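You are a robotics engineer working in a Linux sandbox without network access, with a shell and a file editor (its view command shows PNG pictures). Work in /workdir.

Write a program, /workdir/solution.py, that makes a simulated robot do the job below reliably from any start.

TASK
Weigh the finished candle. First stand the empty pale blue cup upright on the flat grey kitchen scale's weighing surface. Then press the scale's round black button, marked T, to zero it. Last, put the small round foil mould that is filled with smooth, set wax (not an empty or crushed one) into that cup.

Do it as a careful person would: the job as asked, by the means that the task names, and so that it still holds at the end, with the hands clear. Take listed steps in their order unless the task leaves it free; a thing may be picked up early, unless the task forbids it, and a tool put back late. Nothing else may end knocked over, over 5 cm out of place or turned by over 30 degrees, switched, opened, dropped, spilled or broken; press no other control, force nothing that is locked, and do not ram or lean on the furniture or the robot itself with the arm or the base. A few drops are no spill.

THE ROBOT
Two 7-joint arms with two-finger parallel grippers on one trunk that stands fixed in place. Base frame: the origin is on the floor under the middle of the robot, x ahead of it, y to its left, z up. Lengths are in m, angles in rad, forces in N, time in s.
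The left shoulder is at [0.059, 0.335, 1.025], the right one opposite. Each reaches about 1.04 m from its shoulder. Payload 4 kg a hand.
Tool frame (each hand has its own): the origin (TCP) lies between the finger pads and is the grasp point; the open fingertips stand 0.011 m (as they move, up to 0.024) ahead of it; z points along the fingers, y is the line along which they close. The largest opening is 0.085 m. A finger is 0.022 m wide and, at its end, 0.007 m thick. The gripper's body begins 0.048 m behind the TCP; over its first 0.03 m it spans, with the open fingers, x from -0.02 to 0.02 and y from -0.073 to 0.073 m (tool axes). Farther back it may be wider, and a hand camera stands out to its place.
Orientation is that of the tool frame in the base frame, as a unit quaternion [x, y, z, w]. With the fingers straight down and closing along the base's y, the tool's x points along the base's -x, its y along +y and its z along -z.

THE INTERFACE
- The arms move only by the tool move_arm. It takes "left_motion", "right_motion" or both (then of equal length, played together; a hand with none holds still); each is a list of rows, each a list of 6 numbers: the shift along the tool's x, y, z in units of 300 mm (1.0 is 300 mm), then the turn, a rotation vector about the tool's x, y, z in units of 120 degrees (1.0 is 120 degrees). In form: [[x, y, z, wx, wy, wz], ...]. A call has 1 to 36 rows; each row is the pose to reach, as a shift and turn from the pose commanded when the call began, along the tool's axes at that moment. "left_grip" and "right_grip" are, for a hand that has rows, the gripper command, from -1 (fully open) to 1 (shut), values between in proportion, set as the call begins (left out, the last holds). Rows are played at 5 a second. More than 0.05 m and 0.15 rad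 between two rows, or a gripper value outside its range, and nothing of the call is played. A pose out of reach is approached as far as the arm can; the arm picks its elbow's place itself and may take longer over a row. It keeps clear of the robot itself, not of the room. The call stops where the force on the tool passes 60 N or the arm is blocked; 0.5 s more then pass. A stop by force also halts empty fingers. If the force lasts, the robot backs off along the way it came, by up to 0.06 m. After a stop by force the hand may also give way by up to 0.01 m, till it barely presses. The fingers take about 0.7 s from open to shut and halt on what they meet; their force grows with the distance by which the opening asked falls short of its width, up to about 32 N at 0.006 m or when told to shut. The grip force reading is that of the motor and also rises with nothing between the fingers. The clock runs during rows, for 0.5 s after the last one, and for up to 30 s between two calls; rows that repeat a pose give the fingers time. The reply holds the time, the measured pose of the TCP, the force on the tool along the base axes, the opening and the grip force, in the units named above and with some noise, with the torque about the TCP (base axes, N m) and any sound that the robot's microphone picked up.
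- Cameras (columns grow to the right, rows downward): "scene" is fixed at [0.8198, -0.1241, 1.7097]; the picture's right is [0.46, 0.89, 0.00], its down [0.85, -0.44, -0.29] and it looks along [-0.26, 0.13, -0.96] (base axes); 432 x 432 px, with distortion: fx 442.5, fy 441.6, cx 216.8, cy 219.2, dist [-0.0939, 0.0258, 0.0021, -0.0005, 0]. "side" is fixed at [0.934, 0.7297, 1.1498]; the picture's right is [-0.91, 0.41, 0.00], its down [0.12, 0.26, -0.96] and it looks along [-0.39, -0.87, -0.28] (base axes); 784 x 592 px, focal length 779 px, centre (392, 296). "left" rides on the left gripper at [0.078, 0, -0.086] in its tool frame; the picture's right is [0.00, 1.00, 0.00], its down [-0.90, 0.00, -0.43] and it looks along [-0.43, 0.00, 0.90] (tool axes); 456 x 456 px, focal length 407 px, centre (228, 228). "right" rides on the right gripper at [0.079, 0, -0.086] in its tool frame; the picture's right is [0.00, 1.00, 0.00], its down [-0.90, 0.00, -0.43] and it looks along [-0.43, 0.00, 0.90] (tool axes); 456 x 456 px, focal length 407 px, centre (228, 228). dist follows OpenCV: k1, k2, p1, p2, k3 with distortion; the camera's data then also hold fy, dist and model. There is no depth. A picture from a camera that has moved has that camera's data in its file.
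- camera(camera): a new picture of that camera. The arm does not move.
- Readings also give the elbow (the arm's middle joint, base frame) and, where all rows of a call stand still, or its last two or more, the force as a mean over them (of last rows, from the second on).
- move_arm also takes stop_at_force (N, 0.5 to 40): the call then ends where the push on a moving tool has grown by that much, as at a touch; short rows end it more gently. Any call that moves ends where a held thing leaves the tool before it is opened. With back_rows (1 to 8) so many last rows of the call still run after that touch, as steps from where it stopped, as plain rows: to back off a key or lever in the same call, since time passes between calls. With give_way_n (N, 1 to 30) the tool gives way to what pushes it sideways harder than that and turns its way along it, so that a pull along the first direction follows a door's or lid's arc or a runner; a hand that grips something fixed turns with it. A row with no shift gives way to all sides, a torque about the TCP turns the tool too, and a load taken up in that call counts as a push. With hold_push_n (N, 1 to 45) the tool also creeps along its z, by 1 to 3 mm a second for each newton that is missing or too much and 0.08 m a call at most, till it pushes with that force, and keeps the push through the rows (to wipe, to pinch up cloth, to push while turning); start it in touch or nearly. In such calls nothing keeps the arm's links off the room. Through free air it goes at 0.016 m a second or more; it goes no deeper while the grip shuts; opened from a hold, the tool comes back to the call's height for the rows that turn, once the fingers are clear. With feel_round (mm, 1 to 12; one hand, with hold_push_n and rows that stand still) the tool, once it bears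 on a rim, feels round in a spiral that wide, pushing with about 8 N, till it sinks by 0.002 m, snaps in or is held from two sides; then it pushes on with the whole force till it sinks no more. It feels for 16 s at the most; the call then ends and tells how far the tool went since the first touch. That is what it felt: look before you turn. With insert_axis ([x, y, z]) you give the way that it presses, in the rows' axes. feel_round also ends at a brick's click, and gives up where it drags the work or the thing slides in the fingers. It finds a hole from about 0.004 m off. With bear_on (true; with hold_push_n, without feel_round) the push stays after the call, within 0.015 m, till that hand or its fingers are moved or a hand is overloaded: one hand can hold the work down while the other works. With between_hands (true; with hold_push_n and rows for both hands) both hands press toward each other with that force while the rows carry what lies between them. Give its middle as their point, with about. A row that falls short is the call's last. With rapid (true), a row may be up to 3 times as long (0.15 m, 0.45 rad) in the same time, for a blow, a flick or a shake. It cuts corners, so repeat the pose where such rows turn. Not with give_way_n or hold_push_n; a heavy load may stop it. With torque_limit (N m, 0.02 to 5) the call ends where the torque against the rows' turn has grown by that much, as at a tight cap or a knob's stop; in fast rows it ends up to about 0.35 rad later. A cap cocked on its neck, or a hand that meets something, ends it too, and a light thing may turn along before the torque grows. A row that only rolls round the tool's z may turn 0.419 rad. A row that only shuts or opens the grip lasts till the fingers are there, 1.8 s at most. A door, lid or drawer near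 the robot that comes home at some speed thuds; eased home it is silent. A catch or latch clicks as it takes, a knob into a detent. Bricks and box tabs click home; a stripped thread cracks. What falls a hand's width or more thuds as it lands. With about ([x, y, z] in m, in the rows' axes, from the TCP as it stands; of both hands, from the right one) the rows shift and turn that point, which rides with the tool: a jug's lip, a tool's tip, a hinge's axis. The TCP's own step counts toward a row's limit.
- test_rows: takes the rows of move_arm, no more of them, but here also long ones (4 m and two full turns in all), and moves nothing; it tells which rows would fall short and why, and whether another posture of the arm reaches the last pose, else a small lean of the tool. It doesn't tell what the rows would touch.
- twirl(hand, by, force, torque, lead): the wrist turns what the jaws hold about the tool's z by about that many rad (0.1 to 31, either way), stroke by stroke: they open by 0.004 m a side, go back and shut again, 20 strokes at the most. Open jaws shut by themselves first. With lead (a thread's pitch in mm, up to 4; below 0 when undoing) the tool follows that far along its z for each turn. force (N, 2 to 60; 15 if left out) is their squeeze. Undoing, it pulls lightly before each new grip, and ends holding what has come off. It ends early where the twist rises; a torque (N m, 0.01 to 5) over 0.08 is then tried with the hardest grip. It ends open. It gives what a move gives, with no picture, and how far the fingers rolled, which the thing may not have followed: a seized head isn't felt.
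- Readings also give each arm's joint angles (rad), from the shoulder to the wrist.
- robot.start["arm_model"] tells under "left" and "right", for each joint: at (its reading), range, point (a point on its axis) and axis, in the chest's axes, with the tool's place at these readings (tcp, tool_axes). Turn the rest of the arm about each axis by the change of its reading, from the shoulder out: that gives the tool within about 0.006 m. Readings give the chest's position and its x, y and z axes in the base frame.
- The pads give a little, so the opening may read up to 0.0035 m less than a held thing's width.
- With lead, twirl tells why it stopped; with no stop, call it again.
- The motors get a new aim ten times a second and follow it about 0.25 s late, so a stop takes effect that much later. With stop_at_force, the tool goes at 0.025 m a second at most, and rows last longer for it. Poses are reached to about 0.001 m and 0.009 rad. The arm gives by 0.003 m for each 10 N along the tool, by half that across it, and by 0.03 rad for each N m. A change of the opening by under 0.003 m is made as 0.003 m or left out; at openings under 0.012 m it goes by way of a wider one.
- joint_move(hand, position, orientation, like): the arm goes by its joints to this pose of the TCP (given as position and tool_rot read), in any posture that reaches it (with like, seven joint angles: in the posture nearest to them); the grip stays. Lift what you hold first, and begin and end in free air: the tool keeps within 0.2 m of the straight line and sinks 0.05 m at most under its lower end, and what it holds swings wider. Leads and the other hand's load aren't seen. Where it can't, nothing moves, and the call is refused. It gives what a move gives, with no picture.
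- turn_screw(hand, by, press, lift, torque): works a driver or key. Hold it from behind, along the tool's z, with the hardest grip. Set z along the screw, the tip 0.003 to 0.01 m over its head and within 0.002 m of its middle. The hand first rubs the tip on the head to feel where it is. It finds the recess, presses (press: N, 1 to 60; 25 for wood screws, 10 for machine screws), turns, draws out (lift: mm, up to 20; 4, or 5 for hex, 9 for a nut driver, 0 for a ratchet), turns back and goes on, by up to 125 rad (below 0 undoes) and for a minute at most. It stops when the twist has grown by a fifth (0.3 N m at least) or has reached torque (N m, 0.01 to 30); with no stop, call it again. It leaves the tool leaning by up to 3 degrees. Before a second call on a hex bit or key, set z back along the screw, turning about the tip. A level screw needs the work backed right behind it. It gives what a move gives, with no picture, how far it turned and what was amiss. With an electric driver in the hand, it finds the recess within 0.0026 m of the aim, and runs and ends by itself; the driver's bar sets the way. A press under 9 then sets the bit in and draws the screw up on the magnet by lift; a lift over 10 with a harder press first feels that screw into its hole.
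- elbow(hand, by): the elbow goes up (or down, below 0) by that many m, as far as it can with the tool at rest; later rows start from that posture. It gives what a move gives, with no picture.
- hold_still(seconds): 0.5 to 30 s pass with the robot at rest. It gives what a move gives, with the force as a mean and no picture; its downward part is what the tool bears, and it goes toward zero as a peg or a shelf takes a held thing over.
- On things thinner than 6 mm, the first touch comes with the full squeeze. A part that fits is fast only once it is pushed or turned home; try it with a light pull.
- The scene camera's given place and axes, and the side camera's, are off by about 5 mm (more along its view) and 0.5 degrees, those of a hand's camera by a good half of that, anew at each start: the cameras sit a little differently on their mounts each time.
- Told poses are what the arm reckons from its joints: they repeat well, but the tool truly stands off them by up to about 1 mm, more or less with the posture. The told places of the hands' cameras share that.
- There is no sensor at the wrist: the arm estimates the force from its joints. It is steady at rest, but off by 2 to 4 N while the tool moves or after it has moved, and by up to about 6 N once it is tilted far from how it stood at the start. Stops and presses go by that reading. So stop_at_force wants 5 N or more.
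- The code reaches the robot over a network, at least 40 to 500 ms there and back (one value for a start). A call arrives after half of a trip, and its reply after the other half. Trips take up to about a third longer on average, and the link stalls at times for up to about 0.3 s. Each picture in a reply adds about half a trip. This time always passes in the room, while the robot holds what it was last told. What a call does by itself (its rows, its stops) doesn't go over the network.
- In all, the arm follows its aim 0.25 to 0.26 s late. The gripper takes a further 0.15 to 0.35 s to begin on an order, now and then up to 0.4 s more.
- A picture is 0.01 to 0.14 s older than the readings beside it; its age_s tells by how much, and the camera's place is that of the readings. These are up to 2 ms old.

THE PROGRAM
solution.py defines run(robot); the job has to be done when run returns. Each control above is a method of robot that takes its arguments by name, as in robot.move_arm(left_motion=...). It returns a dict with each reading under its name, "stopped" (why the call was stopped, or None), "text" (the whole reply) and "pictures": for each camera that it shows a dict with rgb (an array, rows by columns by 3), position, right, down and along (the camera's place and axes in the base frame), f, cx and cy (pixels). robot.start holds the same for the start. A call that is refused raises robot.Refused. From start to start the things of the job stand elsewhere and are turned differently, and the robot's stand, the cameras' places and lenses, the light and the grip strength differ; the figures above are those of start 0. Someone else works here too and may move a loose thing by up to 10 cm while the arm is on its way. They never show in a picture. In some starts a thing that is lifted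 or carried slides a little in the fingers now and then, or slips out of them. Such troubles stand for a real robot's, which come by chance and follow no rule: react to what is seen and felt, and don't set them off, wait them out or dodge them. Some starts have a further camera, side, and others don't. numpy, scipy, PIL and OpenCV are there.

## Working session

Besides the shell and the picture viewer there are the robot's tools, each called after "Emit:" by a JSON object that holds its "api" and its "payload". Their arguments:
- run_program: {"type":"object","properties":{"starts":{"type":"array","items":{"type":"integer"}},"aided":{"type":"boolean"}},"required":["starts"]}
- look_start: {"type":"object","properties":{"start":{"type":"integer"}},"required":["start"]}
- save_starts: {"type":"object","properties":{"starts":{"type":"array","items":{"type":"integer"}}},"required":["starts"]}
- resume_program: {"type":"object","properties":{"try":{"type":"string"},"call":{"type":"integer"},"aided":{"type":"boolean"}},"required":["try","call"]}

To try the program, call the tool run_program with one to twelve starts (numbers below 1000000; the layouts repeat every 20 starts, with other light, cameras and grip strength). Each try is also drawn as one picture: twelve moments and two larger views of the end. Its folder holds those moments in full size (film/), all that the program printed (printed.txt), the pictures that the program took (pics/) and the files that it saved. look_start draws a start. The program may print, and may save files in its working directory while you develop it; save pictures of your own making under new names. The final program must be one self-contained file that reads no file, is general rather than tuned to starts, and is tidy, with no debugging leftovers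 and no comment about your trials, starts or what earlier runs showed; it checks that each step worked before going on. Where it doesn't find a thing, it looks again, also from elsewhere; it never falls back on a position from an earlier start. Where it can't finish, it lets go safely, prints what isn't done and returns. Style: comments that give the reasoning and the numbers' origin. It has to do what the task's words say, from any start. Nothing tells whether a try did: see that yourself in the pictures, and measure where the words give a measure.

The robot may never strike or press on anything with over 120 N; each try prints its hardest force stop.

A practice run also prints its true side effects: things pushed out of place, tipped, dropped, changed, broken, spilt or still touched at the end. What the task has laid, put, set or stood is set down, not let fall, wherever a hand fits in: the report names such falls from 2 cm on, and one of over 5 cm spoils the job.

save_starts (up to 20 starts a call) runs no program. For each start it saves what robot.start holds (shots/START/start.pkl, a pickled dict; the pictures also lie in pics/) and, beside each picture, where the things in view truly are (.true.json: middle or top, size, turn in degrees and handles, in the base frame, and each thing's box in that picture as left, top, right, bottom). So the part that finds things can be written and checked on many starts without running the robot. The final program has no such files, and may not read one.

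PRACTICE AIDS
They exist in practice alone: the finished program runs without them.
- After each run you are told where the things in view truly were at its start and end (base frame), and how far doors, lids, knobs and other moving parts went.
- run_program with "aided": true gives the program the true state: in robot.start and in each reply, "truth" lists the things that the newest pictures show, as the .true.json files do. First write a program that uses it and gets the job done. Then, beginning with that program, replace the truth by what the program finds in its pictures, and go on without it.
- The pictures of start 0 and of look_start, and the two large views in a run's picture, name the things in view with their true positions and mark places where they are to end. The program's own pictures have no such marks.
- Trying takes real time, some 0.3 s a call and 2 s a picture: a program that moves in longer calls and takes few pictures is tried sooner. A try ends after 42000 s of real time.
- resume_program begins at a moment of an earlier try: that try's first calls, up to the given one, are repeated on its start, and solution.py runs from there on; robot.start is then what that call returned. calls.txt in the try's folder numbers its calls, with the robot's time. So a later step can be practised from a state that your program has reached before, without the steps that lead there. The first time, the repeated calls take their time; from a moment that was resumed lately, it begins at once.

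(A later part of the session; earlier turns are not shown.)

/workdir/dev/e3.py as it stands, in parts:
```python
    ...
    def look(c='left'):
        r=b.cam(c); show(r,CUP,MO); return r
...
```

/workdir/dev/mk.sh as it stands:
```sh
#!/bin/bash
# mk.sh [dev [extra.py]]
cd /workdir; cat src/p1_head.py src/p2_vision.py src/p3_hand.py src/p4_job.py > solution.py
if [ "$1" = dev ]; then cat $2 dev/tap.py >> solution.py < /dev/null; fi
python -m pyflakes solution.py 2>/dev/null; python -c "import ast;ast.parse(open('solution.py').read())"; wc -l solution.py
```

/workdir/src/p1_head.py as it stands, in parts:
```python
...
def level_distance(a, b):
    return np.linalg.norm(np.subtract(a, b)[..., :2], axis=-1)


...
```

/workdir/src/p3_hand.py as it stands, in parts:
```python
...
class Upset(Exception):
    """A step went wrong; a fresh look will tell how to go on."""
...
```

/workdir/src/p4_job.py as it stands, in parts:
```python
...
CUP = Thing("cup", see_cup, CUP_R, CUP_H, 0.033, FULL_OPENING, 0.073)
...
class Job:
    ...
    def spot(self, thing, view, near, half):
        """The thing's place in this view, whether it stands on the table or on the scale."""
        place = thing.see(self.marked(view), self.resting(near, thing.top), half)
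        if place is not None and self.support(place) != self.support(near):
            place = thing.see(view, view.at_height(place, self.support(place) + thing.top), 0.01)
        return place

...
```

```bash
cd /workdir && cat src/p1_head.py src/p2_vision.py
```

```text
"""Weigh the candle: cup onto the scale, press T, wax-filled mould into the cup.

The fixed camera gives rough places. Every place that a hand acts on is then
measured from close by with that hand's camera, which is first calibrated
against its own fingertips. After each step the program looks at what is really
on the scale and does whichever step is due, so that a moved or slipped thing
leads to a repeat of the step.

Lengths are in m, angles in rad, forces in N; places are in the base frame.
"""
import math
from collections import namedtuple

import cv2
import numpy as np
from scipy.optimize import least_squares
from scipy.spatial.transform import Rotation

UP = np.array([0.0, 0.0, 1.0])

# ---- The things' own dimensions ----
CUP_R, CUP_H, CUP_FLOOR = 0.040, 0.060, 0.004  # rim radius, height, floor thickness
CUP_TAPER = 0.13                               # radius lost for each m of depth
MOULD_R, MOULD_H = 0.0195, 0.014
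WAX_R, WAX_H = 0.0175, 0.0125    # mean radius and height of the mould's crimped edge
SCALE_HALF, SCALE_H = np.array([0.110, 0.085]), 0.018
# On the scale's top, from its middle: away from the display, and to the left.
PAN_AT, PAN_HALF = np.array([0.018, 0.0]), 0.070
BUTTON_AT, BUTTON_R, BUTTON_H = np.array([-0.086, -0.055]), 0.009, 0.003
DISPLAY_AT, DISPLAY_HALF = np.array([-0.086, 0.0]), np.array([0.012, 0.030])
BRAND_AT, BRAND_HALF = np.array([0.091, 0.0]), np.array([0.004, 0.021])
BENCH_HEIGHT = 0.76  # usual for a workbench; only seeds the measurement of it

# ---- The robot's dimensions ----
FULL_OPENING = 0.085
PAD_HALF_WIDTH = 0.011
# Behind its last 11 mm a finger is backed by a holder: 12.5 mm thick in all.
FINGER_END, FINGER_THICK = 0.011, 0.0125
CAMERA_AT = np.array([0.078, 0.0, -0.086])     # hand camera, in the tool frame
CAMERA_ALONG = np.array([-0.43, 0.0, 0.903])
TOP_DOWN_LEAN = 0.44  # leaning this far, the hand camera looks straight down
MOST_LEAN = 0.8       # any more, and the gripper's body nears the cup's rim
WRIST_BACK = 0.31     # from the TCP back to the wrist joint
ARM_SPAN = 0.72       # shoulder to wrist, 15 mm short of a straight elbow


def unit(angle):
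    """Level unit vector(s) at this heading."""
    return np.stack([np.cos(angle), np.sin(angle), np.zeros_like(angle, float)], -1)


def circle(centre, radius, count=72):
    return centre + radius * unit(np.arange(count) * 2 * math.pi / count)


def at_level(place, height):
    return np.array([place[0], place[1], height])


def level_distance(a, b):
    return np.linalg.norm(np.subtract(a, b)[..., :2], axis=-1)


def tip_ahead(opening):
    """How far the fingertips stand ahead of the TCP.

    Each finger swings on a 57.5 mm link, whose end lies 37 mm out and 44 mm
    ahead of its pivot when fully open; the tips are then 10 mm ahead.
    """
    out = 0.037 - (FULL_OPENING - opening) / 2
    return 0.010 - 0.044 + math.sqrt(0.0575 ** 2 - out ** 2)


def box_corners(xs, ys, zs):
    return np.array([[x, y, z] for x in xs for y in ys for z in zs])


# The gripper's body and its camera, in the tool frame.
HAND_BOXES = (box_corners((-0.03, 0.03), (-0.06, 0.06), (-0.048, -0.09)),
              box_corners((0.055, 0.10), (-0.022, 0.022), (-0.075, -0.115)))


def finger_boxes(opening):
    """Corners (tool frame) of boxes round each pad, holder and linkage."""
    inner, tip = opening / 2, tip_ahead(opening)
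    for side in (-1, 1):
        for half_x, thick, start, end in ((PAD_HALF_WIDTH, 0.0075, 0.0, 0.038),
                                          (0.008, FINGER_THICK, 0.006, 0.042),
                                          (0.016, 0.034, 0.038, 0.065)):
            yield box_corners((-half_x, half_x), (side * inner, side * (inner + thick)),
                              (tip - start, tip - end))


class Scale(namedtuple("Scale", "centre yaw")):
    """The middle of the scale's top, and the heading away from its display."""

    def point(self, at):
        at = np.asarray(at)
        return (self.centre + at[..., :1] * unit(self.yaw)
                + at[..., 1:] * unit(self.yaw + math.pi / 2))

    def local(self, place):
        offset = np.asarray(place) - self.centre
        return np.stack([offset @ unit(self.yaw), offset @ unit(self.yaw + math.pi / 2)], -1)

    def corners(self, at, half):
        return self.point(at + half * np.array([[1, 1], [1, -1], [-1, -1], [-1, 1]]))

    def outside(self, place):
        """How far a place lies outside the scale's outline; below 0 inside it."""
        return (np.abs(self.local(place)) - SCALE_HALF).max(axis=-1)

    def sides(self, grow=0.0):
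        """Points along its four sides, short of the round corners, moved outward by `grow`."""
        ticks, ones = np.linspace(-0.7, 0.7, 20), np.ones(20)
        sides = np.vstack([np.column_stack(pair) for pair in
                           ((ones, ticks), (-ones, ticks), (ticks, ones), (ticks, -ones))])
        return self.point(sides * SCALE_HALF + grow * np.trunc(sides))


# ======================================================================
# Seeing
# ======================================================================

def log_colours(rgb):
    """Redness and blueness as log ratios, which shade and exposure don't change."""
    r, g, b = np.moveaxis(np.log(rgb + 4.0), -1, 0)
    return r - g, b - (r + g) / 2


def sample(image, pixels):
    """Bilinear values at pixel places (the first pixel's middle is 0.5, 0.5)."""
    places = np.asarray(pixels, np.float32) - 0.5
    return cv2.remap(image, places[..., 0], places[..., 1], cv2.INTER_LINEAR,
                     borderMode=cv2.BORDER_CONSTANT, borderValue=0)


class View:
    """One picture with its camera's geometry."""

    def __init__(self, picture, neutral=0.02):
        self.rgb = picture["rgb"].astype(np.float32)
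        self.origin = np.array(picture["position"], float)
        self.axes = np.column_stack([picture[k] for k in ("right", "down", "along")])
        self.focal = np.array([picture["f"], picture.get("fy", picture["f"])])
        self.middle = np.array([picture["cx"], picture["cy"]])
        self.distortion = picture.get("dist")
        self.usable = np.zeros(self.rgb.shape[:2], np.float32)
        self.usable[2:-2, 2:-2] = 1
        self.grey = self.rgb.mean(axis=2)
        self.redness, blueness = log_colours(cv2.GaussianBlur(self.rgb, (0, 0), 1.0))
        # The pink table is the white balance: grey things are 0.10 bluer than it.
        # After that, pink reads -0.10, the scale and foil 0, cup and wax 0.12 to 0.16.
        pink = (self.redness > 0.25) & (blueness > -0.22)  # wood is as red, but far less blue
        lit = pink & (self.grey > 70)
        self.neutral = float(np.median(blueness[lit])) + 0.10 if lit.mean() > 0.03 else neutral
        self.blueness = blueness - self.neutral
        self.ground = pink.astype(np.float32)  # what the things of the job can stand on
        self.lettering = np.zeros_like(self.ground)

    def project(self, points, mount=None):
        """Pixels of base-frame points; `mount` is a correction to try out."""
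        origin, axes = (self.origin, self.axes) if mount is None else self.remounted(mount)
        seen = (np.asarray(points) - origin) @ axes
        depth = np.maximum(seen[..., 2], 1e-3)
        x, y = seen[..., 0] / depth, seen[..., 1] / depth
        if self.distortion is not None:
            k1, k2, p1, p2, k3 = self.distortion
            r2 = np.minimum(x * x + y * y, 1.5)  # the polynomial folds back far outside
            gain = 1 + r2 * (k1 + r2 * (k2 + r2 * k3))
            x, y = (x * gain + 2 * p1 * x * y + p2 * (r2 + 2 * x * x),
                    y * gain + p1 * (r2 + 2 * y * y) + 2 * p2 * x * y)
        return np.stack([x, y], -1) * self.focal + self.middle

    def remounted(self, mount):
        """The camera shifted along its own axes by mount[:3] and rolled by mount[3]."""
        roll = Rotation.from_rotvec([0, 0, mount[3]]).as_matrix()
        return self.origin + self.axes @ mount[:3], self.axes @ roll

    def paint(self, mask, points, value):
        """Set a mask in the part of the picture that this convex body covers."""
        hull = cv2.convexHull(np.clip(self.project(points), -5000, 5000).astype(np.int32))
        cv2.fillConvexPoly(mask, hull, value)
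        cv2.polylines(mask, [hull], True, value, 3)

    def hide(self, points):
        self.paint(self.usable, points, 0)

    def mean(self, image, points):
        """An image's mean over those of the points that are in sight; 0 if none is."""
        pixels = self.project(points)[None]
        usable = sample(self.usable, pixels) > 0.99
        return float(sample(image, pixels)[usable].mean()) if usable.any() else 0.0

    def stands_free(self, centre, radius):
        """Whether table or scale shows round it, as round no spot on the floor or on another bench."""
        return self.mean(self.ground, circle(centre, 1.6 * radius)) > 0.4

    def plan(self, centre, half, step):
        """Points of a level square round `centre`, and their pixels."""
        ticks = np.arange(-half, half + step / 2, step)
        x, y = np.meshgrid(ticks, ticks)
        points = centre + np.stack([x, y, np.zeros_like(x)], -1)
        return points, self.project(points)

    def at_height(self, point, height):
        """Where the line of sight through `point` has this height."""
        return self.origin + (point - self.origin) * (height - self.origin[2]) / (point[2] - self.origin[2])


def fit_outline(view, image, outline, start, reaches, least_step):
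    """Fit a shape's parameters to the edges where `image` falls off outward.

    `outline(parameters)` gives pixels on the shape and pixels just outside them.
    Each pass looks for the edge within its reach (pixels) of the outline, then
    solves robustly. Returns the parameters and the share of the outline that
    has an edge on it, or None if too little of it shows.
    """
    parameters = np.array(start, float)
    for reach in reaches:
        pixels, outside = outline(parameters)
        normals = outside - pixels
        normals /= np.linalg.norm(normals, axis=1, keepdims=True)
        ticks = np.arange(-reach - 1.5, reach + 1.51, 0.25)
        rays = pixels[:, None] + ticks[:, None] * normals[:, None]
        along = 1.2 * normals[:, None, ::-1] * [1, -1]
        profiles = sum(sample(image, rays + k * along) for k in (-1, 0, 1)) / 3
        profiles = cv2.GaussianBlur(profiles, (9, 1), 2)
        fall = profiles[:, :-12] - profiles[:, 12:]  # over 3 pixels: lenses blur that much
        fall[sample(view.usable, rays[:, 6:-6]) < 0.99] = 0
        found = fall.max(axis=1) > least_step
        if found.sum() < 0.25 * len(found):
            return None
        edges = pixels + ticks[6:-6][fall.argmax(axis=1), None] * normals

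        def misfit(values):
            return ((outline(values)[0] - edges) * normals).sum(axis=1)[found]

        parameters = least_squares(misfit, parameters, loss="cauchy", f_scale=max(0.7, reach / 5),
                                   x_scale=0.001, max_nfev=30).x
    return parameters, float((np.abs(misfit(parameters)) < max(1.2, reaches[-1] / 2)).sum() / len(found))


def finger_edges(opening):
    """Points on the pads' dark edges as the hand camera sees them, and points just outside."""
    tip, near, far = tip_ahead(opening), PAD_HALF_WIDTH, -0.0092  # the rubber is narrower
    face, seam, back = opening / 2 - 0.0004, opening / 2 + 0.002, opening / 2 + 0.0071
    lines = (((near, face + 0.001, tip - 0.001), (near, face + 0.006, tip - 0.001), (0, 0, 1)),
             ((0.006, face, tip), (-0.006, face, tip), (0, -1, 0)),
             ((far, face, tip - 0.007), (far, face, tip - 0.030), (0, -1, 0)),
             # The pad's light grey side, against the rubber and against the holder.
             ((near, seam, tip - 0.005), (near, seam, tip - 0.033), (0, 1, 0)),
             ((near, back, tip - 0.014), (near, back, tip - 0.028), (0, -1, 0)))
    points, outward = [], []
    for side in (-1, 1):
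        for first, last, normal in lines:
            points.append(np.linspace(first, last, 10) * [1, side, 1])
            outward.append(np.tile(np.multiply(normal, [1, side, 1]), (10, 1)))
    return np.vstack(points), np.vstack(points) + 0.001 * np.vstack(outward)


def measure_mount(view, tcp, rotation, opening):
    """The hand camera's error on its mount, from where the open fingers show.

    The told place is about 3 mm off, while cup and fingers have 2 mm of play.
    A small tilt is taken up as a shift, which is exact at the fingers' distance.
    """
    points, outside = (tcp + p @ rotation.T for p in finger_edges(opening))
    normals = view.project(outside) - view.project(points)
    normals *= 2 / np.linalg.norm(normals, axis=1, keepdims=True)
    # A coarse search over four times the expected shift, then a fit.
    across, deep = np.arange(-0.0102, 0.0103, 0.0006), np.arange(-0.015, 0.0151, 0.0015)
    shifts = box_corners(across, across, deep)
    pixels = view.project(points[::2] - (shifts @ view.axes.T)[:, None])
    contrast = sample(view.grey, pixels + normals[::2]) - sample(view.grey, pixels - normals[::2])
    best = shifts[np.tanh(contrast / 25).sum(axis=1).argmax()]
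    fit = fit_outline(view, -view.grey, lambda m: (view.project(points, m), view.project(outside, m)),
                      [*best, 0], (4, 3.5), 12)
    return fit[0] if fit and fit[1] > 0.75 else None


def find_discs(view, likeness, centre, half, radius, least):
    """Level discs of this radius near `centre`, best first, as (score, place).

    `likeness` is an image from 0 to 1; a disc is like inside and unlike round it.
    """
    step = radius / 8
    points, pixels = view.plan(centre, half + 1.4 * radius, step)
    usable = sample(view.usable, pixels) > 0.99
    like = sample(likeness, pixels)
    score, count = np.zeros_like(like), np.zeros_like(like)
    headings = unit(np.arange(24) * math.pi / 12)[:, 1::-1]
    for heading in headings:
        inner, outer = (tuple(-np.rint(heading * k * radius / step).astype(int)) for k in (0.78, 1.28))
        both = np.roll(usable, inner, (0, 1)) & np.roll(usable, outer, (0, 1))
        score += both * np.roll(like, inner, (0, 1)) * (1 - np.roll(like, outer, (0, 1)))
        count += both
    # Up to 40 % of a disc may be hidden without costing it anything.
    score = cv2.GaussianBlur(score / np.maximum(count, 0.6 * len(headings)), (0, 0), 0.8)
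    score[np.abs(points - centre).max(axis=2) > half] = 0
    peaks = (score == cv2.dilate(score, np.ones((9, 9), np.uint8))) & (score > least)
    return sorted(zip(score[peaks], points[peaks]), key=lambda peak: -peak[0])[:6]


def fit_circle(view, image, centre, radius, least_step, reach, free_height=False):
    """The level circle's middle that fits the edges within `reach` (m) of it."""
    def middle(values):
        return values if free_height else np.append(values, centre[2])

    def outline(values):
        return tuple(view.project(circle(middle(values), r)) for r in (radius, radius + 0.001))

    pixels_per_m = view.focal[0] / np.linalg.norm(centre - view.origin)
    last = max(2.5, reach * pixels_per_m / 3)
    fit = fit_outline(view, image, outline, centre if free_height else centre[:2],
                      (max(last, reach * pixels_per_m), 1.5 * last, last), least_step)
    return fit and (middle(fit[0]), fit[1])


def pale_blue(view):
    return np.clip((view.blueness - 0.025) / 0.055, 0, 1)


def blue_edges(view):
    """Falls off from cup or wax to the pink table and to the grey scale alike."""
    return view.rgb[..., 2] - 0.75 * view.rgb[..., 0]


def roughness(view, centre, radius):
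    """Fine contrast within a disc: crumpled foil glitters, set wax doesn't."""
    points, pixels = view.plan(centre, radius, 0.0005)
    light = np.log(sample(view.grey, pixels) + 10)
    inside = (np.linalg.norm(points - centre, axis=2) < radius) & (sample(view.usable, pixels) > 0.99)
    detail = light - cv2.GaussianBlur(light, (0, 0), 3)
    return float(detail[inside].std()) if inside.sum() > 50 else math.nan


def see_cup(view, near, half):
    """The middle of the upright cup's rim, within `half` of `near` and about as high.

    The rim's known width gives its height, which also tells it from other discs.
    """
    for _, rough in find_discs(view, pale_blue(view), near, half, CUP_R, 0.4):
        fit = fit_circle(view, blue_edges(view), rough, CUP_R, 5, 0.008, free_height=True)
        if fit and fit[1] > 0.4 and abs(fit[0][2] - near[2]) < 0.03:
            return fit[0]
    return None


def see_mould(view, near, half):
    """The middle of the wax's top, within `half` of `near` and at its height."""
    for _, rough in find_discs(view, pale_blue(view), near, half, WAX_R, 0.5):
        fit = fit_circle(view, view.blueness, rough, WAX_R, 0.03, 0.005)
        if (fit and fit[1] > 0.4 and roughness(view, fit[0], 0.65 * WAX_R) < 0.06
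                and view.stands_free(fit[0], MOULD_R)):
            return fit[0]
    return None


def see_tumbled(view, near, half):
    """A mould in any posture, by its glitter: (middle, width across, heading across).

    Glitter varies in every direction at once, which edges and shadows don't.
    """
    step = 0.0007
    points, pixels = view.plan(near, half + 0.03, step)

    def disc(width):
        return cv2.getStructuringElement(cv2.MORPH_ELLIPSE, (int(width / step) | 1,) * 2)

    light = np.log(sample(view.grey, pixels) + 10)
    glitter = np.sqrt(np.abs(cv2.cornerMinEigenVal(light, 5))) / 2  # foil 0.05 and more, table 0.01
    usable = cv2.erode((sample(view.usable, pixels) > 0.99).astype(np.uint8), disc(0.005))
    patches = cv2.morphologyEx(usable * (glitter > 0.03), cv2.MORPH_CLOSE, disc(0.008))
    # Fill each patch, as the wax within the foil's edge is plain.
    cv2.drawContours(patches, cv2.findContours(patches, cv2.RETR_EXTERNAL, cv2.CHAIN_APPROX_SIMPLE)[0], -1, 1, -1)
    # Drop thin lines. Lettering glitters too, but is under 26 mm tall.
    patches = (cv2.morphologyEx(patches * (sample(view.lettering, pixels) < 0.01), cv2.MORPH_OPEN, disc(0.008))
               | cv2.morphologyEx(patches, cv2.MORPH_OPEN, disc(0.026)))
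    found = []
    for contour in cv2.findContours(patches, cv2.RETR_EXTERNAL, cv2.CHAIN_APPROX_NONE)[0]:
        (column, row), sides, angle = cv2.minAreaRect(contour)
        middle = points[0, 0] + [column * step, row * step, 0]
        width, length = np.sort(sides) * step
        silvery = view.mean(view.blueness, circle(middle, 0.005)) > -0.1
        if (0.75 < length / (2 * MOULD_R) < 1.35 and width > MOULD_H and silvery
                and np.abs(middle - near).max() < half and view.stands_free(middle, MOULD_R)):
            found.append((middle, width, math.radians(angle + (0 if sides[0] < sides[1] else 90))))
    return min(found, key=lambda patch: level_distance(patch[0], near), default=None)


def see_mould_anyhow(view, near, half):
    """Its middle, by the round wax if that shows, as this is the more exact."""
    place = see_mould(view, near, half)
    if place is None:
        patch = see_tumbled(view, near, half)
        place = patch and patch[0]
    return place


def cup_holds_mould(view, rim):
    """The empty cup's floor is plain; the mould's foil edge glitters on it."""
    return roughness(view, rim + (CUP_FLOOR + WAX_H - CUP_H) * UP, 0.024) > 0.05


def spot_scale(view, near, half):
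    """The scale, roughly and either way round: a slab of its size amid the pink."""
    step = 0.003
    points, pixels = view.plan(near, half, step)
    slab = ((sample(view.redness, pixels) < 0.17) & (sample(view.usable, pixels) > 0.99)).astype(np.uint8)
    slab = cv2.morphologyEx(slab, cv2.MORPH_CLOSE, np.ones((3, 3), np.uint8))
    # Rolling a 0.10 m disc round inside it drops the cup and other neighbours.
    slab = cv2.morphologyEx(slab, cv2.MORPH_OPEN, cv2.getStructuringElement(cv2.MORPH_ELLIPSE, (33, 33)))
    found = []
    for contour in cv2.findContours(slab, cv2.RETR_EXTERNAL, cv2.CHAIN_APPROX_NONE)[0]:
        (column, row), sides, angle = cv2.minAreaRect(contour)
        sizes = (np.sort(sides)[::-1] + 1) * step / (2 * SCALE_HALF)
        filled = cv2.contourArea(contour) / max(sides[0] * sides[1], 1)
        if filled > 0.85 and abs(sizes[0] / sizes[1] - 1) < 0.1 and abs(sizes.mean() - 1) < 0.2:
            centre = points[0, 0] + [column * step, row * step, 0]
            # It looks larger by as much as it is nearer than assumed.
            centre = view.origin + (centre - view.origin) / sizes.mean()
            yaw = math.radians(angle + (90 if sides[0] < sides[1] else 0))
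            found.append((np.abs(sizes - 1).sum(), Scale(centre, yaw)))
    return min(found, key=lambda f: f[0])[1] if found else None


def see_button(view, near):
    """The middle of the black button's top, within a few mm of `near`."""
    _, pixels = view.plan(near, 0.018, 0.002)
    around = max(float(np.median(sample(view.grey, pixels))), 1.0)
    dark = np.clip((0.85 - view.grey / around) / 0.25, 0, 1)
    for _, rough in find_discs(view, dark, near, 0.008, BUTTON_R, 0.45):
        fit = fit_circle(view, -view.grey, rough, BUTTON_R, 8, 0.002)
        if fit and fit[1] > 0.5:
            return fit[0]
    return None


def see_scale(view, near):
    """The scale's top from its four sides; the button tells which end is which."""
    rough = spot_scale(view, near, 0.3)
    if rough is None:
        return None

    def outline(values):
        return tuple(view.project(Scale(values[:3], values[3]).sides(grow)) for grow in (0, 0.001))

    fit = fit_outline(view, -view.redness, outline, [*rough.centre, rough.yaw], (10, 4, 2.5), 0.06)
    if fit is None or fit[1] < 0.6:
        return None
    for turn in (0, math.pi):
        scale = Scale(fit[0][:3], fit[0][3] + turn)
        if see_button(view, scale.point(BUTTON_AT) + BUTTON_H * UP) is not None:
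            return scale
    return None


def scale_is_at(view, scale):
    """Whether pink lies just outside, and not just inside, what shows of this outline."""
    return view.mean(view.ground, scale.sides(0.01)) - view.mean(view.ground, scale.sides(-0.01)) > 0.8


def reads_zero(view, scale):
    """Whether the display says "0 g"; None where glare or a finger makes it unreadable."""
    step = 0.0004
    down, across = (np.arange(half - 0.0012, 0.0012 - half, -step) for half in DISPLAY_HALF)
    pixels = view.project(scale.point(DISPLAY_AT + np.stack(np.meshgrid(down, across, indexing="ij"), -1)))
    light = cv2.GaussianBlur(sample(view.grey, pixels), (0, 0), 1)
    ink, paper, brightest = np.percentile(light, [3, 60, 98])
    if sample(view.usable, pixels).min() < 0.99 or ink > 0.7 * paper or brightest > 1.35 * paper:
        return None
    contours, nesting = cv2.findContours((light < (ink + paper) / 2).astype(np.uint8),
                                         cv2.RETR_CCOMP, cv2.CHAIN_APPROX_SIMPLE)
    boxes = [cv2.boundingRect(contour) for contour in contours]
    # Characters are 15 mm tall. Only a 0 has a hole of over half its height.
    characters = sorted((box, i) for i, box in enumerate(boxes)
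                        if nesting[0, i, 3] < 0 and box[3] * step > 0.010)
    if len(characters) < 2:
        return None
    (_, _, _, height), first = characters[0]
    return len(characters) == 2 and any(box[3] > 0.55 * height for i, box in enumerate(boxes)
                                        if nesting[0, i, 3] == first)
```

```bash
cd /workdir && cat src/p3_hand.py
```

```text
# ======================================================================
# Moving
# ======================================================================

class Upset(Exception):
    """A step went wrong; a fresh look will tell how to go on."""


class OutOfReach(Upset):
    """This hand can't get at the thing; the other one may."""


def downward(heading, lean):
    """Tool axes with the tips leaning toward `heading` and the camera on that far side.

    The fingers close along a level line, so an upright round thing stays upright.
    """
    x = unit(heading) * math.cos(lean) + UP * math.sin(lean)
    z = unit(heading) * math.sin(lean) - UP * math.cos(lean)
    return np.column_stack([x, np.cross(z, x), z])


class Hand:
    """One arm with its gripper and camera, moved in base-frame terms."""

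    def __init__(self, robot, side):
        self.robot, self.side, self.reply = robot, side, robot.start
        model = robot.start["arm_model"][side]
        self.shoulder = robot.start["chest position"] + model["point"][1] @ np.array(robot.start["chest axes"])
        self.roll_sense = np.sign(np.dot(model["axis"][6], model["tool_axes"][2]))
        self.asked = FULL_OPENING
        self.mount, self.neutral = None, 0.02
        self.prepare(robot.start["pictures"][side])

    def reading(self, name):
        return np.array(self.reply[f"{self.side}_{name}"])

    @property
    def position(self):
        return self.reading("position")

    @property
    def rotation(self):
        return Rotation.from_quat(self.reading("tool_rot")).as_matrix()

    @property
    def opening(self):
        return float(self.reading("opening"))

    def holds(self):
        """Empty fingers come to rest within 0.6 mm of the opening asked, and read 0.2 N at most."""
        return self.opening > self.asked + 0.0012 or self.reading("finger_force") > 0.7

    def prepare(self, picture):
        """A view with the mount's error taken out and the fingers masked."""
        view = View(picture, self.neutral)
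        self.neutral = view.neutral
        if self.mount is None and self.opening > FULL_OPENING - 0.002:
            self.mount = measure_mount(view, self.position, self.rotation, self.opening)
        if self.mount is not None:
            view.origin, view.axes = view.remounted(self.mount)
        for box in finger_boxes(self.opening):
            view.hide(self.position + box @ self.rotation.T)
        return view

    def look(self):
        return self.prepare(self.robot.camera(camera=self.side)["pictures"][self.side])

    def play(self, rows, opening=None, **stops):
        """Play rows of tool-frame shifts (m) and turns (rad); tells why they stopped early."""
        order = {f"{self.side}_motion": (np.array(rows) / ([0.3] * 3 + [math.radians(120)] * 3)).tolist()}
        if opening is not None:
            self.asked = opening
            order[f"{self.side}_grip"] = 1 - 2 * opening / FULL_OPENING
        self.reply = self.robot.move_arm(**order, **stops)
        return self.reply["stopped"]

    def grip(self, opening):
        """Work the fingers at rest; again if that is cut short, which leaves them halfway."""
        for _ in range(3):
            if not self.play(np.zeros((3, 6)), opening):
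                return

    def nudge(self, shift):
        """A step from the pose last commanded, so that steps add up against resistance."""
        return self.play([[*(shift @ self.rotation), 0, 0, 0]])

    def glide(self, position, rotation, step, opening=None, **stops):
        """One straight move, eased in and out, of at most `step` a row."""
        shift = (position - self.position) @ self.rotation
        turn = Rotation.from_matrix(self.rotation.T @ rotation).as_rotvec()
        # Easing makes the middle rows 1.5 times the mean. A call has 36 rows, of
        # which the last two stand still to let the arm catch up.
        count = 1.5 * max(np.linalg.norm(shift) / step, np.linalg.norm(turn) / 0.12)
        count = int(np.clip(math.ceil(count), 1, 34))
        phase = np.minimum(np.arange(1, count + 3) / count, 1)
        return self.play(np.outer(phase ** 2 * (3 - 2 * phase), [*shift, *turn]), opening, **stops)

    def go(self, position, rotation=None, step=0.04, opening=None, within=0.003, **stops):
        """Move through free air and make sure of having arrived."""
        rotation = self.rotation if rotation is None else rotation
        for _ in range(3):
            stopped = self.glide(position, rotation, step, opening, **stops)
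            if stopped:
                raise Upset(f"the move was stopped: {stopped}")
            if np.linalg.norm(position - self.position) < within:
                return
            opening = None
        if np.linalg.norm(position - self.position) > within + 0.002:
            raise Upset("the hand doesn't reach its place")

    def back_off(self, distance, step=0.02):
        """Withdraw along the fingers: that never needs more reach."""
        self.go(self.position - distance * self.rotation[:, 2], step=step, within=0.01)

    def withdrawn(self, height):
        """Where withdrawing along the fingers brings the TCP to this height."""
        return self.position + (height - self.position[2]) / self.rotation[2, 2] * self.rotation[:, 2]

    def heading_to(self, place):
        """Straight out from the shoulder, along which a lean adds most reach."""
        return math.atan2(*(place - self.shoulder)[1::-1])

    def lean_for(self, heading, place):
        """The lean that gives a view from straight above, or more if the reach needs it."""
        lean = TOP_DOWN_LEAN
        while lean < MOST_LEAN and np.linalg.norm(
                place - WRIST_BACK * downward(heading, lean)[:, 2] - self.shoulder) > ARM_SPAN:
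            lean += 0.02
        return lean

    def facing(self, place):
        heading = self.heading_to(place)
        return downward(heading, self.lean_for(heading, place))

    def look_from_above(self, place, distance):
        """Open the fingers and centre the camera on `place` from this far."""
        rotation = self.facing(place)
        self.go(place - rotation @ (CAMERA_AT + distance * CAMERA_ALONG), rotation,
                opening=FULL_OPENING, within=0.02)
        return self.look()

    def turn_camera_outward(self):
        """Half a roll, toward the middle of the last joint's range.

        On the near side the camera would dip toward the table as the hand leans.
        """
        if self.rotation[0, 0] < 0:
            roll = -math.pi * self.roll_sense * np.sign(self.reading("joint angles")[6])
            self.play([[0, 0, 0, 0, 0, roll * k / 11] for k in range(1, 12)])

    def park(self):
        """Hang in front of the own shoulder, short of the table and off the fixed camera's view of it."""
        place = self.shoulder + [0.29, 0.12 * np.sign(self.shoulder[1]), 0.08]
        self.go(place, downward(0.0 if self.rotation[0, 0] > 0 else math.pi, 0.0), within=0.05)
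```

```bash
cd /workdir && cat src/p4_job.py
```

```text
# ======================================================================
# The job
# ======================================================================

# `see` finds a circle of this radius that lies `top` above the thing's foot.
# `clear` back from the grasp, the fingertips are just above the thing.
# `narrow` is the opening in which they come down round it, `hold` the one asked
# for to hold it: just under its width, as both things are flimsy.
Thing = namedtuple("Thing", "name see radius top clear narrow hold")
CUP = Thing("cup", see_cup, CUP_R, CUP_H, 0.033, FULL_OPENING, 0.073)
MOULD = Thing("wax-filled mould", see_mould, WAX_R, WAX_H, 0.021, 0.052, 0.036)
TUMBLED = MOULD._replace(see=see_mould_anyhow, top=0.01)  # either way up, its outline is about that high
Grasp = namedtuple("Grasp", "thing position rotation")

TOUCH = 8.0           # the force reading wanders by up to 4 N while the arm moves
CARRY_GAP = 0.016     # a carried thing passes this far above the scale or the cup's rim
SAFE_HEIGHT = 0.13    # with the TCP this far above the table, all passes over the cup on the scale
# The leaning fingertips' low corner then stays 2 mm off the table, and the
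# mould sits near that corner, where the pads cover most of its height.
MOULD_TIP_H, MOULD_BEHIND = 0.0065, 0.005
HOLDER_DEPTH = 0.014  # any deeper, and the cup's taper leaves the fingers no room to open
MOST_SETBACKS = 12


class Job:
    def __init__(self, robot):
        self.robot = robot
        self.hands = [Hand(robot, side) for side in ("left", "right")]
        self.hand = None
        self.grasp = None  # what the hand holds, and where it took it
        self.scale = None
        self.table, self.table_measured = BENCH_HEIGHT, False
        self.last_seen = {}
        self.mould = MOULD  # TUMBLED once a finger has been near it: it may then lie any way up
        self.cup = None  # the middle of its rim, while it stands on the weighing surface
        self.tared = self.filled = False

    # ---- Finding things ----

    def scene(self):
        return View(self.robot.camera(camera="scene")["pictures"]["scene"])

    def support(self, place):
        """The height of what a thing at this place stands on."""
        return self.table + SCALE_H * (self.scale.outside(place) < 0)

    def resting(self, place, height):
        """The point this far above the table or the scale at this place."""
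        return at_level(place, self.support(place) + height)

    def marked(self, view):
        """Mark in a view what is known: the scale, its lettering and the cup on it."""
        view.paint(view.ground, self.scale.corners(0, SCALE_HALF), 1)
        for at, half in ((DISPLAY_AT, DISPLAY_HALF), (BUTTON_AT, BUTTON_R), (BRAND_AT, BRAND_HALF)):
            view.paint(view.lettering, self.scale.corners(at, half), 1)
        if self.cup is not None:
            view.hide(np.vstack([circle(self.cup - depth * UP, CUP_R - CUP_TAPER * depth) for depth in (0, CUP_H)]))
        return view

    def scene_hints(self, view, thing):
        centre = at_level(self.scale.centre, self.table + thing.top)
        discs = find_discs(self.marked(view), pale_blue(view), centre, 0.5, thing.radius, 0.45)
        return [place for _, place in discs if view.stands_free(place, thing.radius)]

    def begin(self):
        """Clear the fixed camera's view, and take the hand on the side where the things stand."""
        for hand in self.hands:
            hand.park()
        ahead = np.array([0.65, 0.0, BENCH_HEIGHT + SCALE_H])  # the middle of what the arms reach
        view = self.scene()
        self.scale = spot_scale(view, ahead, 0.7) or Scale(ahead, 0.0)
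        self.last_seen = {thing.name: place for thing in (CUP, MOULD)
                          for place in self.scene_hints(view, thing)[:1]}
        on_left = sum(place[1] - self.scale.centre[1] for place in self.last_seen.values()) >= 0
        self.use_hand(self.hands[0 if on_left else 1])

    def use_hand(self, hand):
        self.hand = hand
        hand.turn_camera_outward()

    def sweep(self, height):
        """Places that tile the reachable table for the hand camera."""
        for x, ys in ((0.58, (-0.3, -0.1, 0.1, 0.3)), (0.76, (0.3, 0.1, -0.1, -0.3))):
            for y in ys:
                place = np.array([x, y, height])
                if level_distance(place, self.hand.shoulder) < 0.92:
                    yield place

    def views_of_scale(self):
        """Views from above in which the scale is measured anew; glare moves with the camera."""
        offsets = np.array([[-0.02, 0, 0], [-0.02, 0.06, 0], [-0.07, 0, 0], [-0.02, -0.06, 0]])
        for place in [*(self.scale.centre + offsets), *self.sweep(self.scale.centre[2])]:
            view = self.hand.look_from_above(place, 0.37)
            scale = see_scale(view, place)
            if scale is not None:
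                if not self.table_measured:
                    self.table = scale.centre[2] - SCALE_H
                self.scale = scale
                yield view

    def inspect(self):
        """Note what stands on the scale; tells whether its display reads zero, None if unreadable."""
        seen = False
        for view in self.views_of_scale():
            seen = True
            rim = see_cup(view, self.scale.point(PAN_AT) + CUP_H * UP, 0.10)
            if rim is None or np.abs(self.scale.local(rim) - PAN_AT).max() > PAN_HALF - CUP_R:
                self.cup, self.tared, self.filled = None, False, False
                return None
            self.cup = self.last_seen[CUP.name] = rim
            self.filled = cup_holds_mould(view, rim)
            zero = reads_zero(view, self.scale)
            if zero is not None or self.tared:
                return zero
        if not seen:
            raise Upset("the scale isn't to be seen")
        return None

    def spot(self, thing, view, near, half):
        """The thing's place in this view, whether it stands on the table or on the scale."""
        place = thing.see(self.marked(view), self.resting(near, thing.top), half)
        if place is not None and self.support(place) != self.support(near):
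            place = thing.see(view, view.at_height(place, self.support(place) + thing.top), 0.01)
        return place

    def hints(self, thing):
        """Where to look for it: where it last was, what the fixed camera offers, everywhere."""
        last = self.last_seen.get(thing.name)
        if last is not None:
            yield last
        self.hand.park()
        yield from self.scene_hints(self.scene(), thing)[:3]
        places = list(self.sweep(self.table + thing.top))
        yield from places if last is None else sorted(places, key=lambda place: level_distance(place, last))

    def find(self, thing):
        for hint in self.hints(thing):
            if level_distance(hint, self.hand.shoulder) > 0.98:
                continue
            place = self.spot(thing, self.hand.look_from_above(hint, 0.32), hint, 0.15)
            # Foil farther off than the mould can have rolled is some other mould.
            if place is not None and (thing is not TUMBLED
                                      or level_distance(place, self.last_seen[thing.name]) < 0.4):
                self.last_seen[thing.name] = place
                return place
        raise Upset(f"the {thing.name} isn't to be seen")

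    # ---- A mould that has tumbled ----

    def see_that_it_lies(self, place):
        """Look straight down on it: lying, it is round; on its edge, half as wide."""
        view = self.marked(self.hand.look_from_above(place, 0.22))
        patch = see_tumbled(view, self.resting(place, MOULD_R), 0.04)
        if patch and patch[1] < 1.5 * MOULD_R:
            self.topple(view, patch[0], patch[2])
            raise Upset(f"the {MOULD.name} had to be laid flat")

    def topple(self, view, middle, heading):
        """Push it over toward free, level ground, from the wax's side if there is a choice."""
        hand = self.hand
        face = middle - MOULD_H / 2 * unit(heading)
        aslant = hand.look_from_above(middle - 0.09 * unit(heading), 0.24)
        wax_behind = aslant.mean(pale_blue(aslant), face + np.outer(np.linspace(-0.01, 0.01, 9), UP)) > 0.5

        def merit(way):
            bed = circle(middle + (MOULD_R + MOULD_H / 2) * way, MOULD_R)
            free = (self.support(bed) == self.support(middle)) & (level_distance(bed, self.cup) > CUP_R)
            wax_up = (way @ unit(heading) > 0) == wax_behind
            room = level_distance(middle - 0.03 * way, self.cup) > CUP_R + 0.025
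            return 2 * room + free.mean() + view.mean(view.ground, bed + 0.01 * way) + 0.1 * wax_up

        way = max((unit(heading), -unit(heading)), key=merit)
        # Push at three quarters of its height, which is above the scale too, and
        # with the leading corner of the shut fingertips, lest it spin.
        start = self.resting(middle, 1.5 * MOULD_R) - 0.03 * way
        _, rotation = self.choose_grip(MOULD, start + WAX_H * UP)
        tips = box_corners((-PAD_HALF_WIDTH, PAD_HALF_WIDTH), (-0.007, 0.007), (tip_ahead(0.0),)) @ rotation.T
        start -= [*max(tips, key=lambda corner: corner @ way)[:2], tips[:, 2].min()]
        hand.go(start - 0.06 * rotation[:, 2], rotation, opening=0.0)
        hand.go(start, rotation, 0.01, stop_at_force=TOUCH)
        self.last_seen[MOULD.name] = middle + MOULD_R * way
        hand.glide(start + 0.045 * way, rotation, 0.005, stop_at_force=TOUCH)

    # ---- Picking up ----

    def grasp_point(self, thing, place, rotation):
        if thing is CUP:
            # The pads then cover the rim and the top 2 cm of the wall.
            return place + 0.010 * rotation[:, 2]
        tips = place + (MOULD_TIP_H - thing.top) * UP + MOULD_BEHIND * np.cross(UP, rotation[:, 1])
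        return tips - tip_ahead(2 * MOULD_R) * rotation[:, 2]

    def room(self, thing, place, rotation):
        """The least gap between the hand at this grasp and the scale, its button or the cup on it."""
        corners = np.array([*finger_boxes(thing.narrow), *HAND_BOXES])
        between = (corners[:, :, None] + corners[:, None]) / 2  # corners and points midway between them
        points = self.grasp_point(thing, place, rotation) + between.reshape(-1, 3) @ rotation.T
        above_scale = points[:, 2] - self.table - SCALE_H
        gaps = [np.maximum(level_distance(points, self.scale.point(BUTTON_AT)) - BUTTON_R, above_scale)]
        if self.scale.outside(place) > 0:
            gaps.append(np.maximum(self.scale.outside(points), above_scale))
        if thing is not CUP:
            above = points[:, 2] - self.cup[2]
            beside = level_distance(points, self.cup) - CUP_R - CUP_TAPER * np.minimum(above, 0)
            gaps.append(np.maximum(beside, above))
        return np.min(gaps)

    def choose_grip(self, thing, place):
        """Lean and tool axes nearest to straight out from the shoulder that leave the hand room."""
        hand, pan = self.hand, self.scale.point(PAN_AT) + 0.10 * UP
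        least_lean = hand.lean_for(hand.heading_to(pan), pan)  # the thing is to stay upright all the way
        choices = []
        for swing in np.arange(-1.5, 1.51, 0.15):
            heading = hand.heading_to(place) + swing
            lean = max(least_lean, hand.lean_for(heading, place + 0.02 * UP))
            rotation = downward(heading, lean)
            room = self.room(thing, place, rotation)
            merit = min(room, 0.008) - 0.001 * abs(swing) - 0.01 * lean
            if 0 < self.scale.outside(place) < thing.radius:
                # It may be leaning on the scale's edge; along that edge its sides are level.
                merit -= 0.1 * np.ptp(self.scale.outside(place + np.outer((-CUP_R, CUP_R), rotation[:, 1])))
            if lean < MOST_LEAN and room > -0.004:  # the boxes round the hand are that generous
                choices.append((merit, lean, rotation))
        if not choices:
            raise OutOfReach(f"the {hand.side} hand can't get at the {thing.name}")
        return max(choices, key=lambda choice: choice[0])[1:]

    def pick(self, thing):
        """Find and grip it; returns the middle of its foot and the hand's lean."""
        hand, place = self.hand, self.find(thing)
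        if thing is TUMBLED:
            self.see_that_it_lies(place)
        lean, rotation = self.choose_grip(thing, place)
        # Close in by stages, looking at each, since it may be pushed meanwhile.
        for back, step in ((0.06, 0.04), (thing.clear, 0.015)):
            for _ in range(4):
                hand.go(self.grasp_point(thing, place, rotation) - back * rotation[:, 2], rotation,
                        step, thing.narrow)
                seen = self.spot(thing, hand.look(), place, 0.06)
                if seen is None or level_distance(seen, place) > 0.025:
                    raise Upset(f"the {thing.name} has been moved")
                shift, place = level_distance(seen, place), seen
                if shift < 0.002:
                    break
            else:
                raise Upset(f"the {thing.name} doesn't stand still")
        if thing is not CUP:
            self.mould = TUMBLED
        elif not self.table_measured:
            # Its rim, seen from so near, is the best measure of the table's height.
            self.table += place[2] - CUP_H - self.support(place)
            self.table_measured = True
        hand.go(self.grasp_point(thing, place, rotation), rotation, 0.01, within=0.002, stop_at_force=TOUCH)
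        if thing is not CUP:
            # Caught off its middle, the mould would be squeezed out and tip over.
            seen = self.spot(thing, hand.look(), place, 0.02)
            if seen is None or level_distance(seen, place) > 0.004:
                raise Upset(f"the {thing.name} isn't between the fingers")
        hand.grip(thing.hold)
        if not hand.holds():
            raise Upset(f"the fingers missed the {thing.name}")
        self.grasp = Grasp(thing, hand.position, rotation)
        return self.resting(place, 0.0), lean

    def carry(self, position, rotation=None, step=0.025, **options):
        """Move with a thing in the hand, noting where to look for it if it's lost."""
        thing = self.grasp.thing
        try:
            self.hand.go(position, rotation, step, **options)
        finally:
            self.last_seen[thing.name] = self.resting(self.hand.position, thing.top)
        if not self.hand.holds():
            raise Upset(f"the {thing.name} slipped out")

    # ---- The three steps ----

    def stand_cup(self):
        hand = self.hand
        foot, lean = self.pick(CUP)
        goal = self.resting(self.scale.point(PAN_AT), 0.0)
        foot_in_hand = (foot - hand.position) @ hand.rotation
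        self.carry(hand.position + (goal[2] + CARRY_GAP - foot[2]) * UP, step=0.01, within=0.005)
        rotation = downward(hand.heading_to(goal), lean)
        self.carry(goal + CARRY_GAP * UP - rotation @ foot_in_hand, rotation)
        view = hand.look()
        view.hide(circle(goal + (CARRY_GAP + CUP_H) * UP, CUP_R + 0.003))
        if not scale_is_at(view, self.scale):
            raise Upset("the scale has been moved")
        # Too little force arises to feel the foot land, so go 1.5 mm past that:
        # the tapered cup then merely rides up in the fingers.
        hand.glide(goal - 0.0015 * UP - rotation @ foot_in_hand, rotation, 0.004, stop_at_force=TOUCH)
        hand.grip(FULL_OPENING)
        self.grasp = None
        hand.back_off(0.07, 0.015)

    def press_tare(self):
        hand, button = self.hand, self.resting(self.scale.point(BUTTON_AT), BUTTON_H)
        rotation = hand.facing(button + 0.03 * UP)
        # The leaning fingers touch with the near corner of their tips.
        corner = rotation @ [0.002 - PAD_HALF_WIDTH, 0, tip_ahead(0.0)]
        hand.go(button - corner - 0.05 * rotation[:, 2], rotation)
        seen = see_button(hand.look(), button)
        if seen is None:
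            raise Upset("the button isn't to be seen")
        hand.grip(0.0)
        hand.go(seen - corner + 0.004 * UP, rotation, 0.015, within=0.001)
        # It clicks halfway down its 2 mm. The arm yields 0.3 mm for each N, so
        # a 1 mm step adds 3 N at most, and 2.5 mm more press it gently home.
        at_rest, clicked = hand.reading("ft_force")[2], False
        for _ in range(24):
            if hand.nudge(-0.001 * UP) or hand.reading("ft_force")[2] - at_rest > 45:
                break
            clicked = "click" in str(hand.reply.get("heard"))
            if clicked:
                hand.nudge(-0.0025 * UP)
                break
        hand.go(hand.position + 0.02 * UP, step=0.01, within=0.03)
        hand.back_off(0.07)
        zero = self.inspect()
        self.tared = self.cup is not None and (clicked if zero is None else zero)
        if not self.tared:
            raise Upset("the scale isn't zeroed")

    def put_mould(self):
        hand = self.hand
        foot, lean = self.pick(self.mould)
        low = self.table + SCALE_H + CARRY_GAP + hand.position[2] - foot[2]
        high = low + CUP_H
        self.carry(at_level(hand.position, low), step=0.01, within=0.005)
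        # Carry it no higher than need be: the hand's side nears the cup at 0.14 m.
        heading = hand.heading_to(self.cup)
        rotation, ahead = downward(heading, lean), unit(heading)
        distance = level_distance(hand.position, self.cup)
        if distance > 0.15:
            near = self.cup + (hand.position - self.cup) * 0.14 / distance
            self.carry(at_level(near, low), rotation)
            self.carry(at_level(near, high), step=0.02)
        else:
            self.carry(hand.withdrawn(high), step=0.02)

        def deepest():
            # Leaning, the holders come nearest to the rim behind them: hence 3 mm forward.
            holder = self.cup - HOLDER_DEPTH * UP + 0.003 * ahead
            return holder - (tip_ahead(2 * MOULD_R) - FINGER_END) * rotation[:, 2]

        for _ in range(6):
            # From 2 cm short of the cup's middle, the hand hides least of its rim.
            self.carry(at_level(deepest(), high) - 0.02 * ahead, rotation, within=0.002)
            rim = see_cup(hand.look(), self.cup, 0.02)
            if rim is None:
                raise Upset("the cup has been moved")
            shift, self.cup = level_distance(rim, self.cup), rim
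            if shift < 0.002:
                break
        self.carry(deepest() + 0.008 * UP, rotation, 0.01, within=0.0007, stop_at_force=TOUCH)
        hand.glide(deepest(), rotation, 0.004, stop_at_force=TOUCH)
        self.release_in_cup()

    def release_in_cup(self):
        hand = self.hand
        for play in (0.0035, 0.005, 0.007):
            # The pads spring back by 1 mm a side before they let go. Closing again tells
            # whether it has gone, and frees the holders, which might else lift the cup.
            hand.grip(2 * MOULD_R + play)
            hand.grip(MOULD.hold)
            if not hand.holds():
                self.grasp = None
                hand.back_off(0.07, 0.012)
                return
            hand.nudge(-0.004 * hand.rotation[:, 2])
        raise Upset("the fingers can't open in the cup")

    # ---- The whole ----

    def let_go(self):
        """Rise clear; a thing still in the hand goes back to where it was taken from."""
        hand, height = self.hand, self.table + SAFE_HEIGHT
        grasp, self.grasp = self.grasp, None
        if hand.position[2] < height:
            hand.glide(hand.withdrawn(height), hand.rotation, 0.015)
        if grasp and hand.holds():
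            thing, position, rotation = grasp
            hand.glide(at_level(position, height), rotation, 0.025)
            hand.glide(position, rotation, 0.005, stop_at_force=TOUCH)
            hand.grip(thing.narrow)
            self.last_seen[thing.name] = self.resting(position, thing.top)
            hand.glide(hand.withdrawn(height), rotation, 0.015)

    def work(self):
        """Do whichever step is due, as a look at the scale shows, until the mould is in the cup."""
        self.begin()
        for _ in range(MOST_SETBACKS):
            try:
                self.inspect()
                if self.cup is None:
                    self.stand_cup()
                    self.inspect()
                    if self.cup is None:
                        raise Upset("the cup doesn't stand on the weighing surface")
                if not self.tared and not self.filled:
                    self.press_tare()
                if not self.filled:
                    self.put_mould()
                    self.inspect()
                if not self.filled:
                    raise Upset(f"the {MOULD.name} isn't in the cup")
                break
            except (Upset, self.robot.Refused) as setback:
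                print(f"Looking again: {setback}.")
                self.let_go()
                if isinstance(setback, OutOfReach):
                    self.hand.park()
                    self.use_hand(next(hand for hand in self.hands if hand is not self.hand))
        self.hand.park()

    def not_done(self):
        steps = ((self.cup is not None, "standing the cup on the scale"), (self.tared, "zeroing the scale"),
                 (self.filled, "putting the mould into the cup"))
        return [step for done, step in steps if not done]


def run(robot):
    job = Job(robot)
    try:
        job.work()
    except (Upset, robot.Refused) as setback:
        print(f"Stopping: {setback}.")
    print("Not done: " + "; ".join(job.not_done()) + "." if job.not_done() else "Done.")
```

```bash
cd /workdir && cp -r src src_v3 && python - <<'EOF'
import re
p='src/p2_vision.py'; s=open(p).read()
s=s.replace("if fit and fit[1] > 0.4 and abs(fit[0][2] - near[2]) < 0.03:","if fit and fit[1] > 0.3 and abs(fit[0][2] - near[2]) < 0.03:")
open(p,'w').write(s)
p='src/p4_job.py'; s=open(p).read()
old='''        if thing is not CUP:
            # Caught off its middle, the mould would be squeezed out and tip over.
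            seen = self.spot(thing, hand.look(), place, 0.02)
            if seen is None or level_distance(seen, place) > 0.004:
                raise Upset(f"the {thing.name} isn't between the fingers")
'''
new='''        # Caught off its middle, it would be squeezed out and tip over. From this near,
        # much of the cup's rim is hidden, so there only a place that differs counts.
        seen = self.spot(thing, hand.look(), place, 0.02)
        if (thing is not CUP) if seen is None else level_distance(seen, place) > 0.004:
            raise Upset(f"the {thing.name} isn't between the fingers")
'''
assert old in s
s=s.replace(old,new)
open(p,'w').write(s)
EOF
cat dev/x_cupdrop.py dev/tap.py; ls runs | tail -5; ls runs/023 runs/023/* | head -40
```

```text
MOST_SETBACKS = 14
_stand = Job.stand_cup
_state = {'n': 0}
def _truth(hand, name='weighing cup'):
    t = hand.reply.get('truth') or []
    if isinstance(t, dict): t = t['things']
    m = [x for x in t if x['name'].startswith(name)]
    return m[0] if m else None
def _s(self):
    if 'rng' not in _state:
        _state['rng'] = np.random.default_rng(int(abs(self.robot.start['pictures']['scene']['position'][0]) * 1e6))
    rng = _state['rng']
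    if _state['n'] >= 3:
        return _stand(self)
    hand = self.hand
    foot, lean = self.pick(CUP)
    _state['n'] += 1
    goal = self.scale.point([rng.uniform(-0.05, 0.05), 0.085 + rng.uniform(-0.005, 0.03)])
    foot_in_hand = (foot - hand.position) @ hand.rotation
    self.carry(hand.position + (goal[2] + CARRY_GAP - foot[2]) * UP, step=0.01, within=0.005)
    rotation = downward(hand.heading_to(goal), lean)
    self.carry(goal + CARRY_GAP * UP - rotation @ foot_in_hand, rotation)
    hand.grip(0.085)
    self.grasp = None
    hand.back_off(0.08)
    m = _truth(hand)
    print('DROP', _state['n'], np.round(self.scale.local(goal) * 1000), m and (np.round(self.scale.local(m['centre']) * 1000), m['centre'][2], m['tilt']))
    raise Upset('dropped on purpose')
Job.stand_cup = _s
Job.press_tare = lambda self: setattr(self, 'tared', True)
Job.put_mould = lambda self: 1 / 0


# ---------------- development wrapper ----------------
import pickle as _pickle, sys as _sys, traceback as _tb
_run = run
class _Tap:
    def __init__(s, robot):
        s.r = robot; s.start = robot.start; s.Refused = robot.Refused; s.log = [('start', {}, robot.start)]
    def __getattr__(s, name):
        f = getattr(s.r, name)
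        def call(**k):
            fr = _sys._getframe(1); st = []
            while fr and fr.f_code.co_name != 'run':
                if fr.f_code.co_name not in ('play', 'glide', 'call'): st.append(fr.f_code.co_name)
                fr = fr.f_back
            tag = '/'.join(st[::-1][1:])
            r = f(**k); s.log.append((tag, k, r))
            if name == 'move_arm':
                h = 'left' if 'left_motion' in k else 'right'
                g = k.get(h + '_grip')
                print(f"{len(s.log)-1:3d} t{r['clock']:.1f} {tag} {h[0]} n{len(k[h+'_motion'])} p{r[h+'_position']} F{r[h+'_ft_force']} w{r[h+'_opening']} {r[h+'_finger_force']}",
                      '' if g is None else f'ask {(1-g)*0.0425:.4f}', r['stopped'] or '', r.get('heard') or '')
            else:
                t = r.get('truth') or []
                if isinstance(t, dict): t = t['things']
                print(f"{len(s.log)-1:3d} {tag} {name} {k}", *[(x['name'][:8], x['centre'], x['tilt']) for x in t if x['name'] in ('weighing cup', 'wax-filled foil mould')])
            return r
        return call
def _spy(name):
    f = globals()[name]
    def g(*a, **k):
        r = f(*a, **k); print('      ', name, np.round(r, 4) if isinstance(r, (np.ndarray, float)) else (np.round(r.centre, 4), round(r.yaw, 3)) if isinstance(r, Scale) else r); return r
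    globals()[name] = g
for _n in ('see_cup', 'see_mould', 'see_scale', 'see_button', 'reads_zero', 'roughness', 'measure_mount', 'see_tumbled', 'scale_is_at'): _spy(_n)
CUP = CUP._replace(see=see_cup); MOULD = MOULD._replace(see=see_mould)
def run(robot):
    t = _Tap(robot)
    import io, contextlib
    buf = io.StringIO()
    with contextlib.redirect_stdout(buf):
        try: _run(t)
        except Exception: _tb.print_exc(file=_sys.stdout)
    _pickle.dump(t.log, open('log.pkl', 'wb')); open('trace.txt', 'w').write(buf.getvalue())
    print(*[l[:170] for l in buf.getvalue().splitlines() if not l[:4].strip().isdigit() and not l.startswith('    ') or 'left the tool' in l or 'thud' in l], sep='\n')
022_start9
023_start1
023_start4
023_start6
023_start9ls: cannot access 'runs/023': No such file or directory
ls: cannot access 'runs/023/*': No such file or directory
```

```bash
cd /workdir && dev/mk.sh dev dev/x_cupdrop.py
```

```text
1146 solution.py
```

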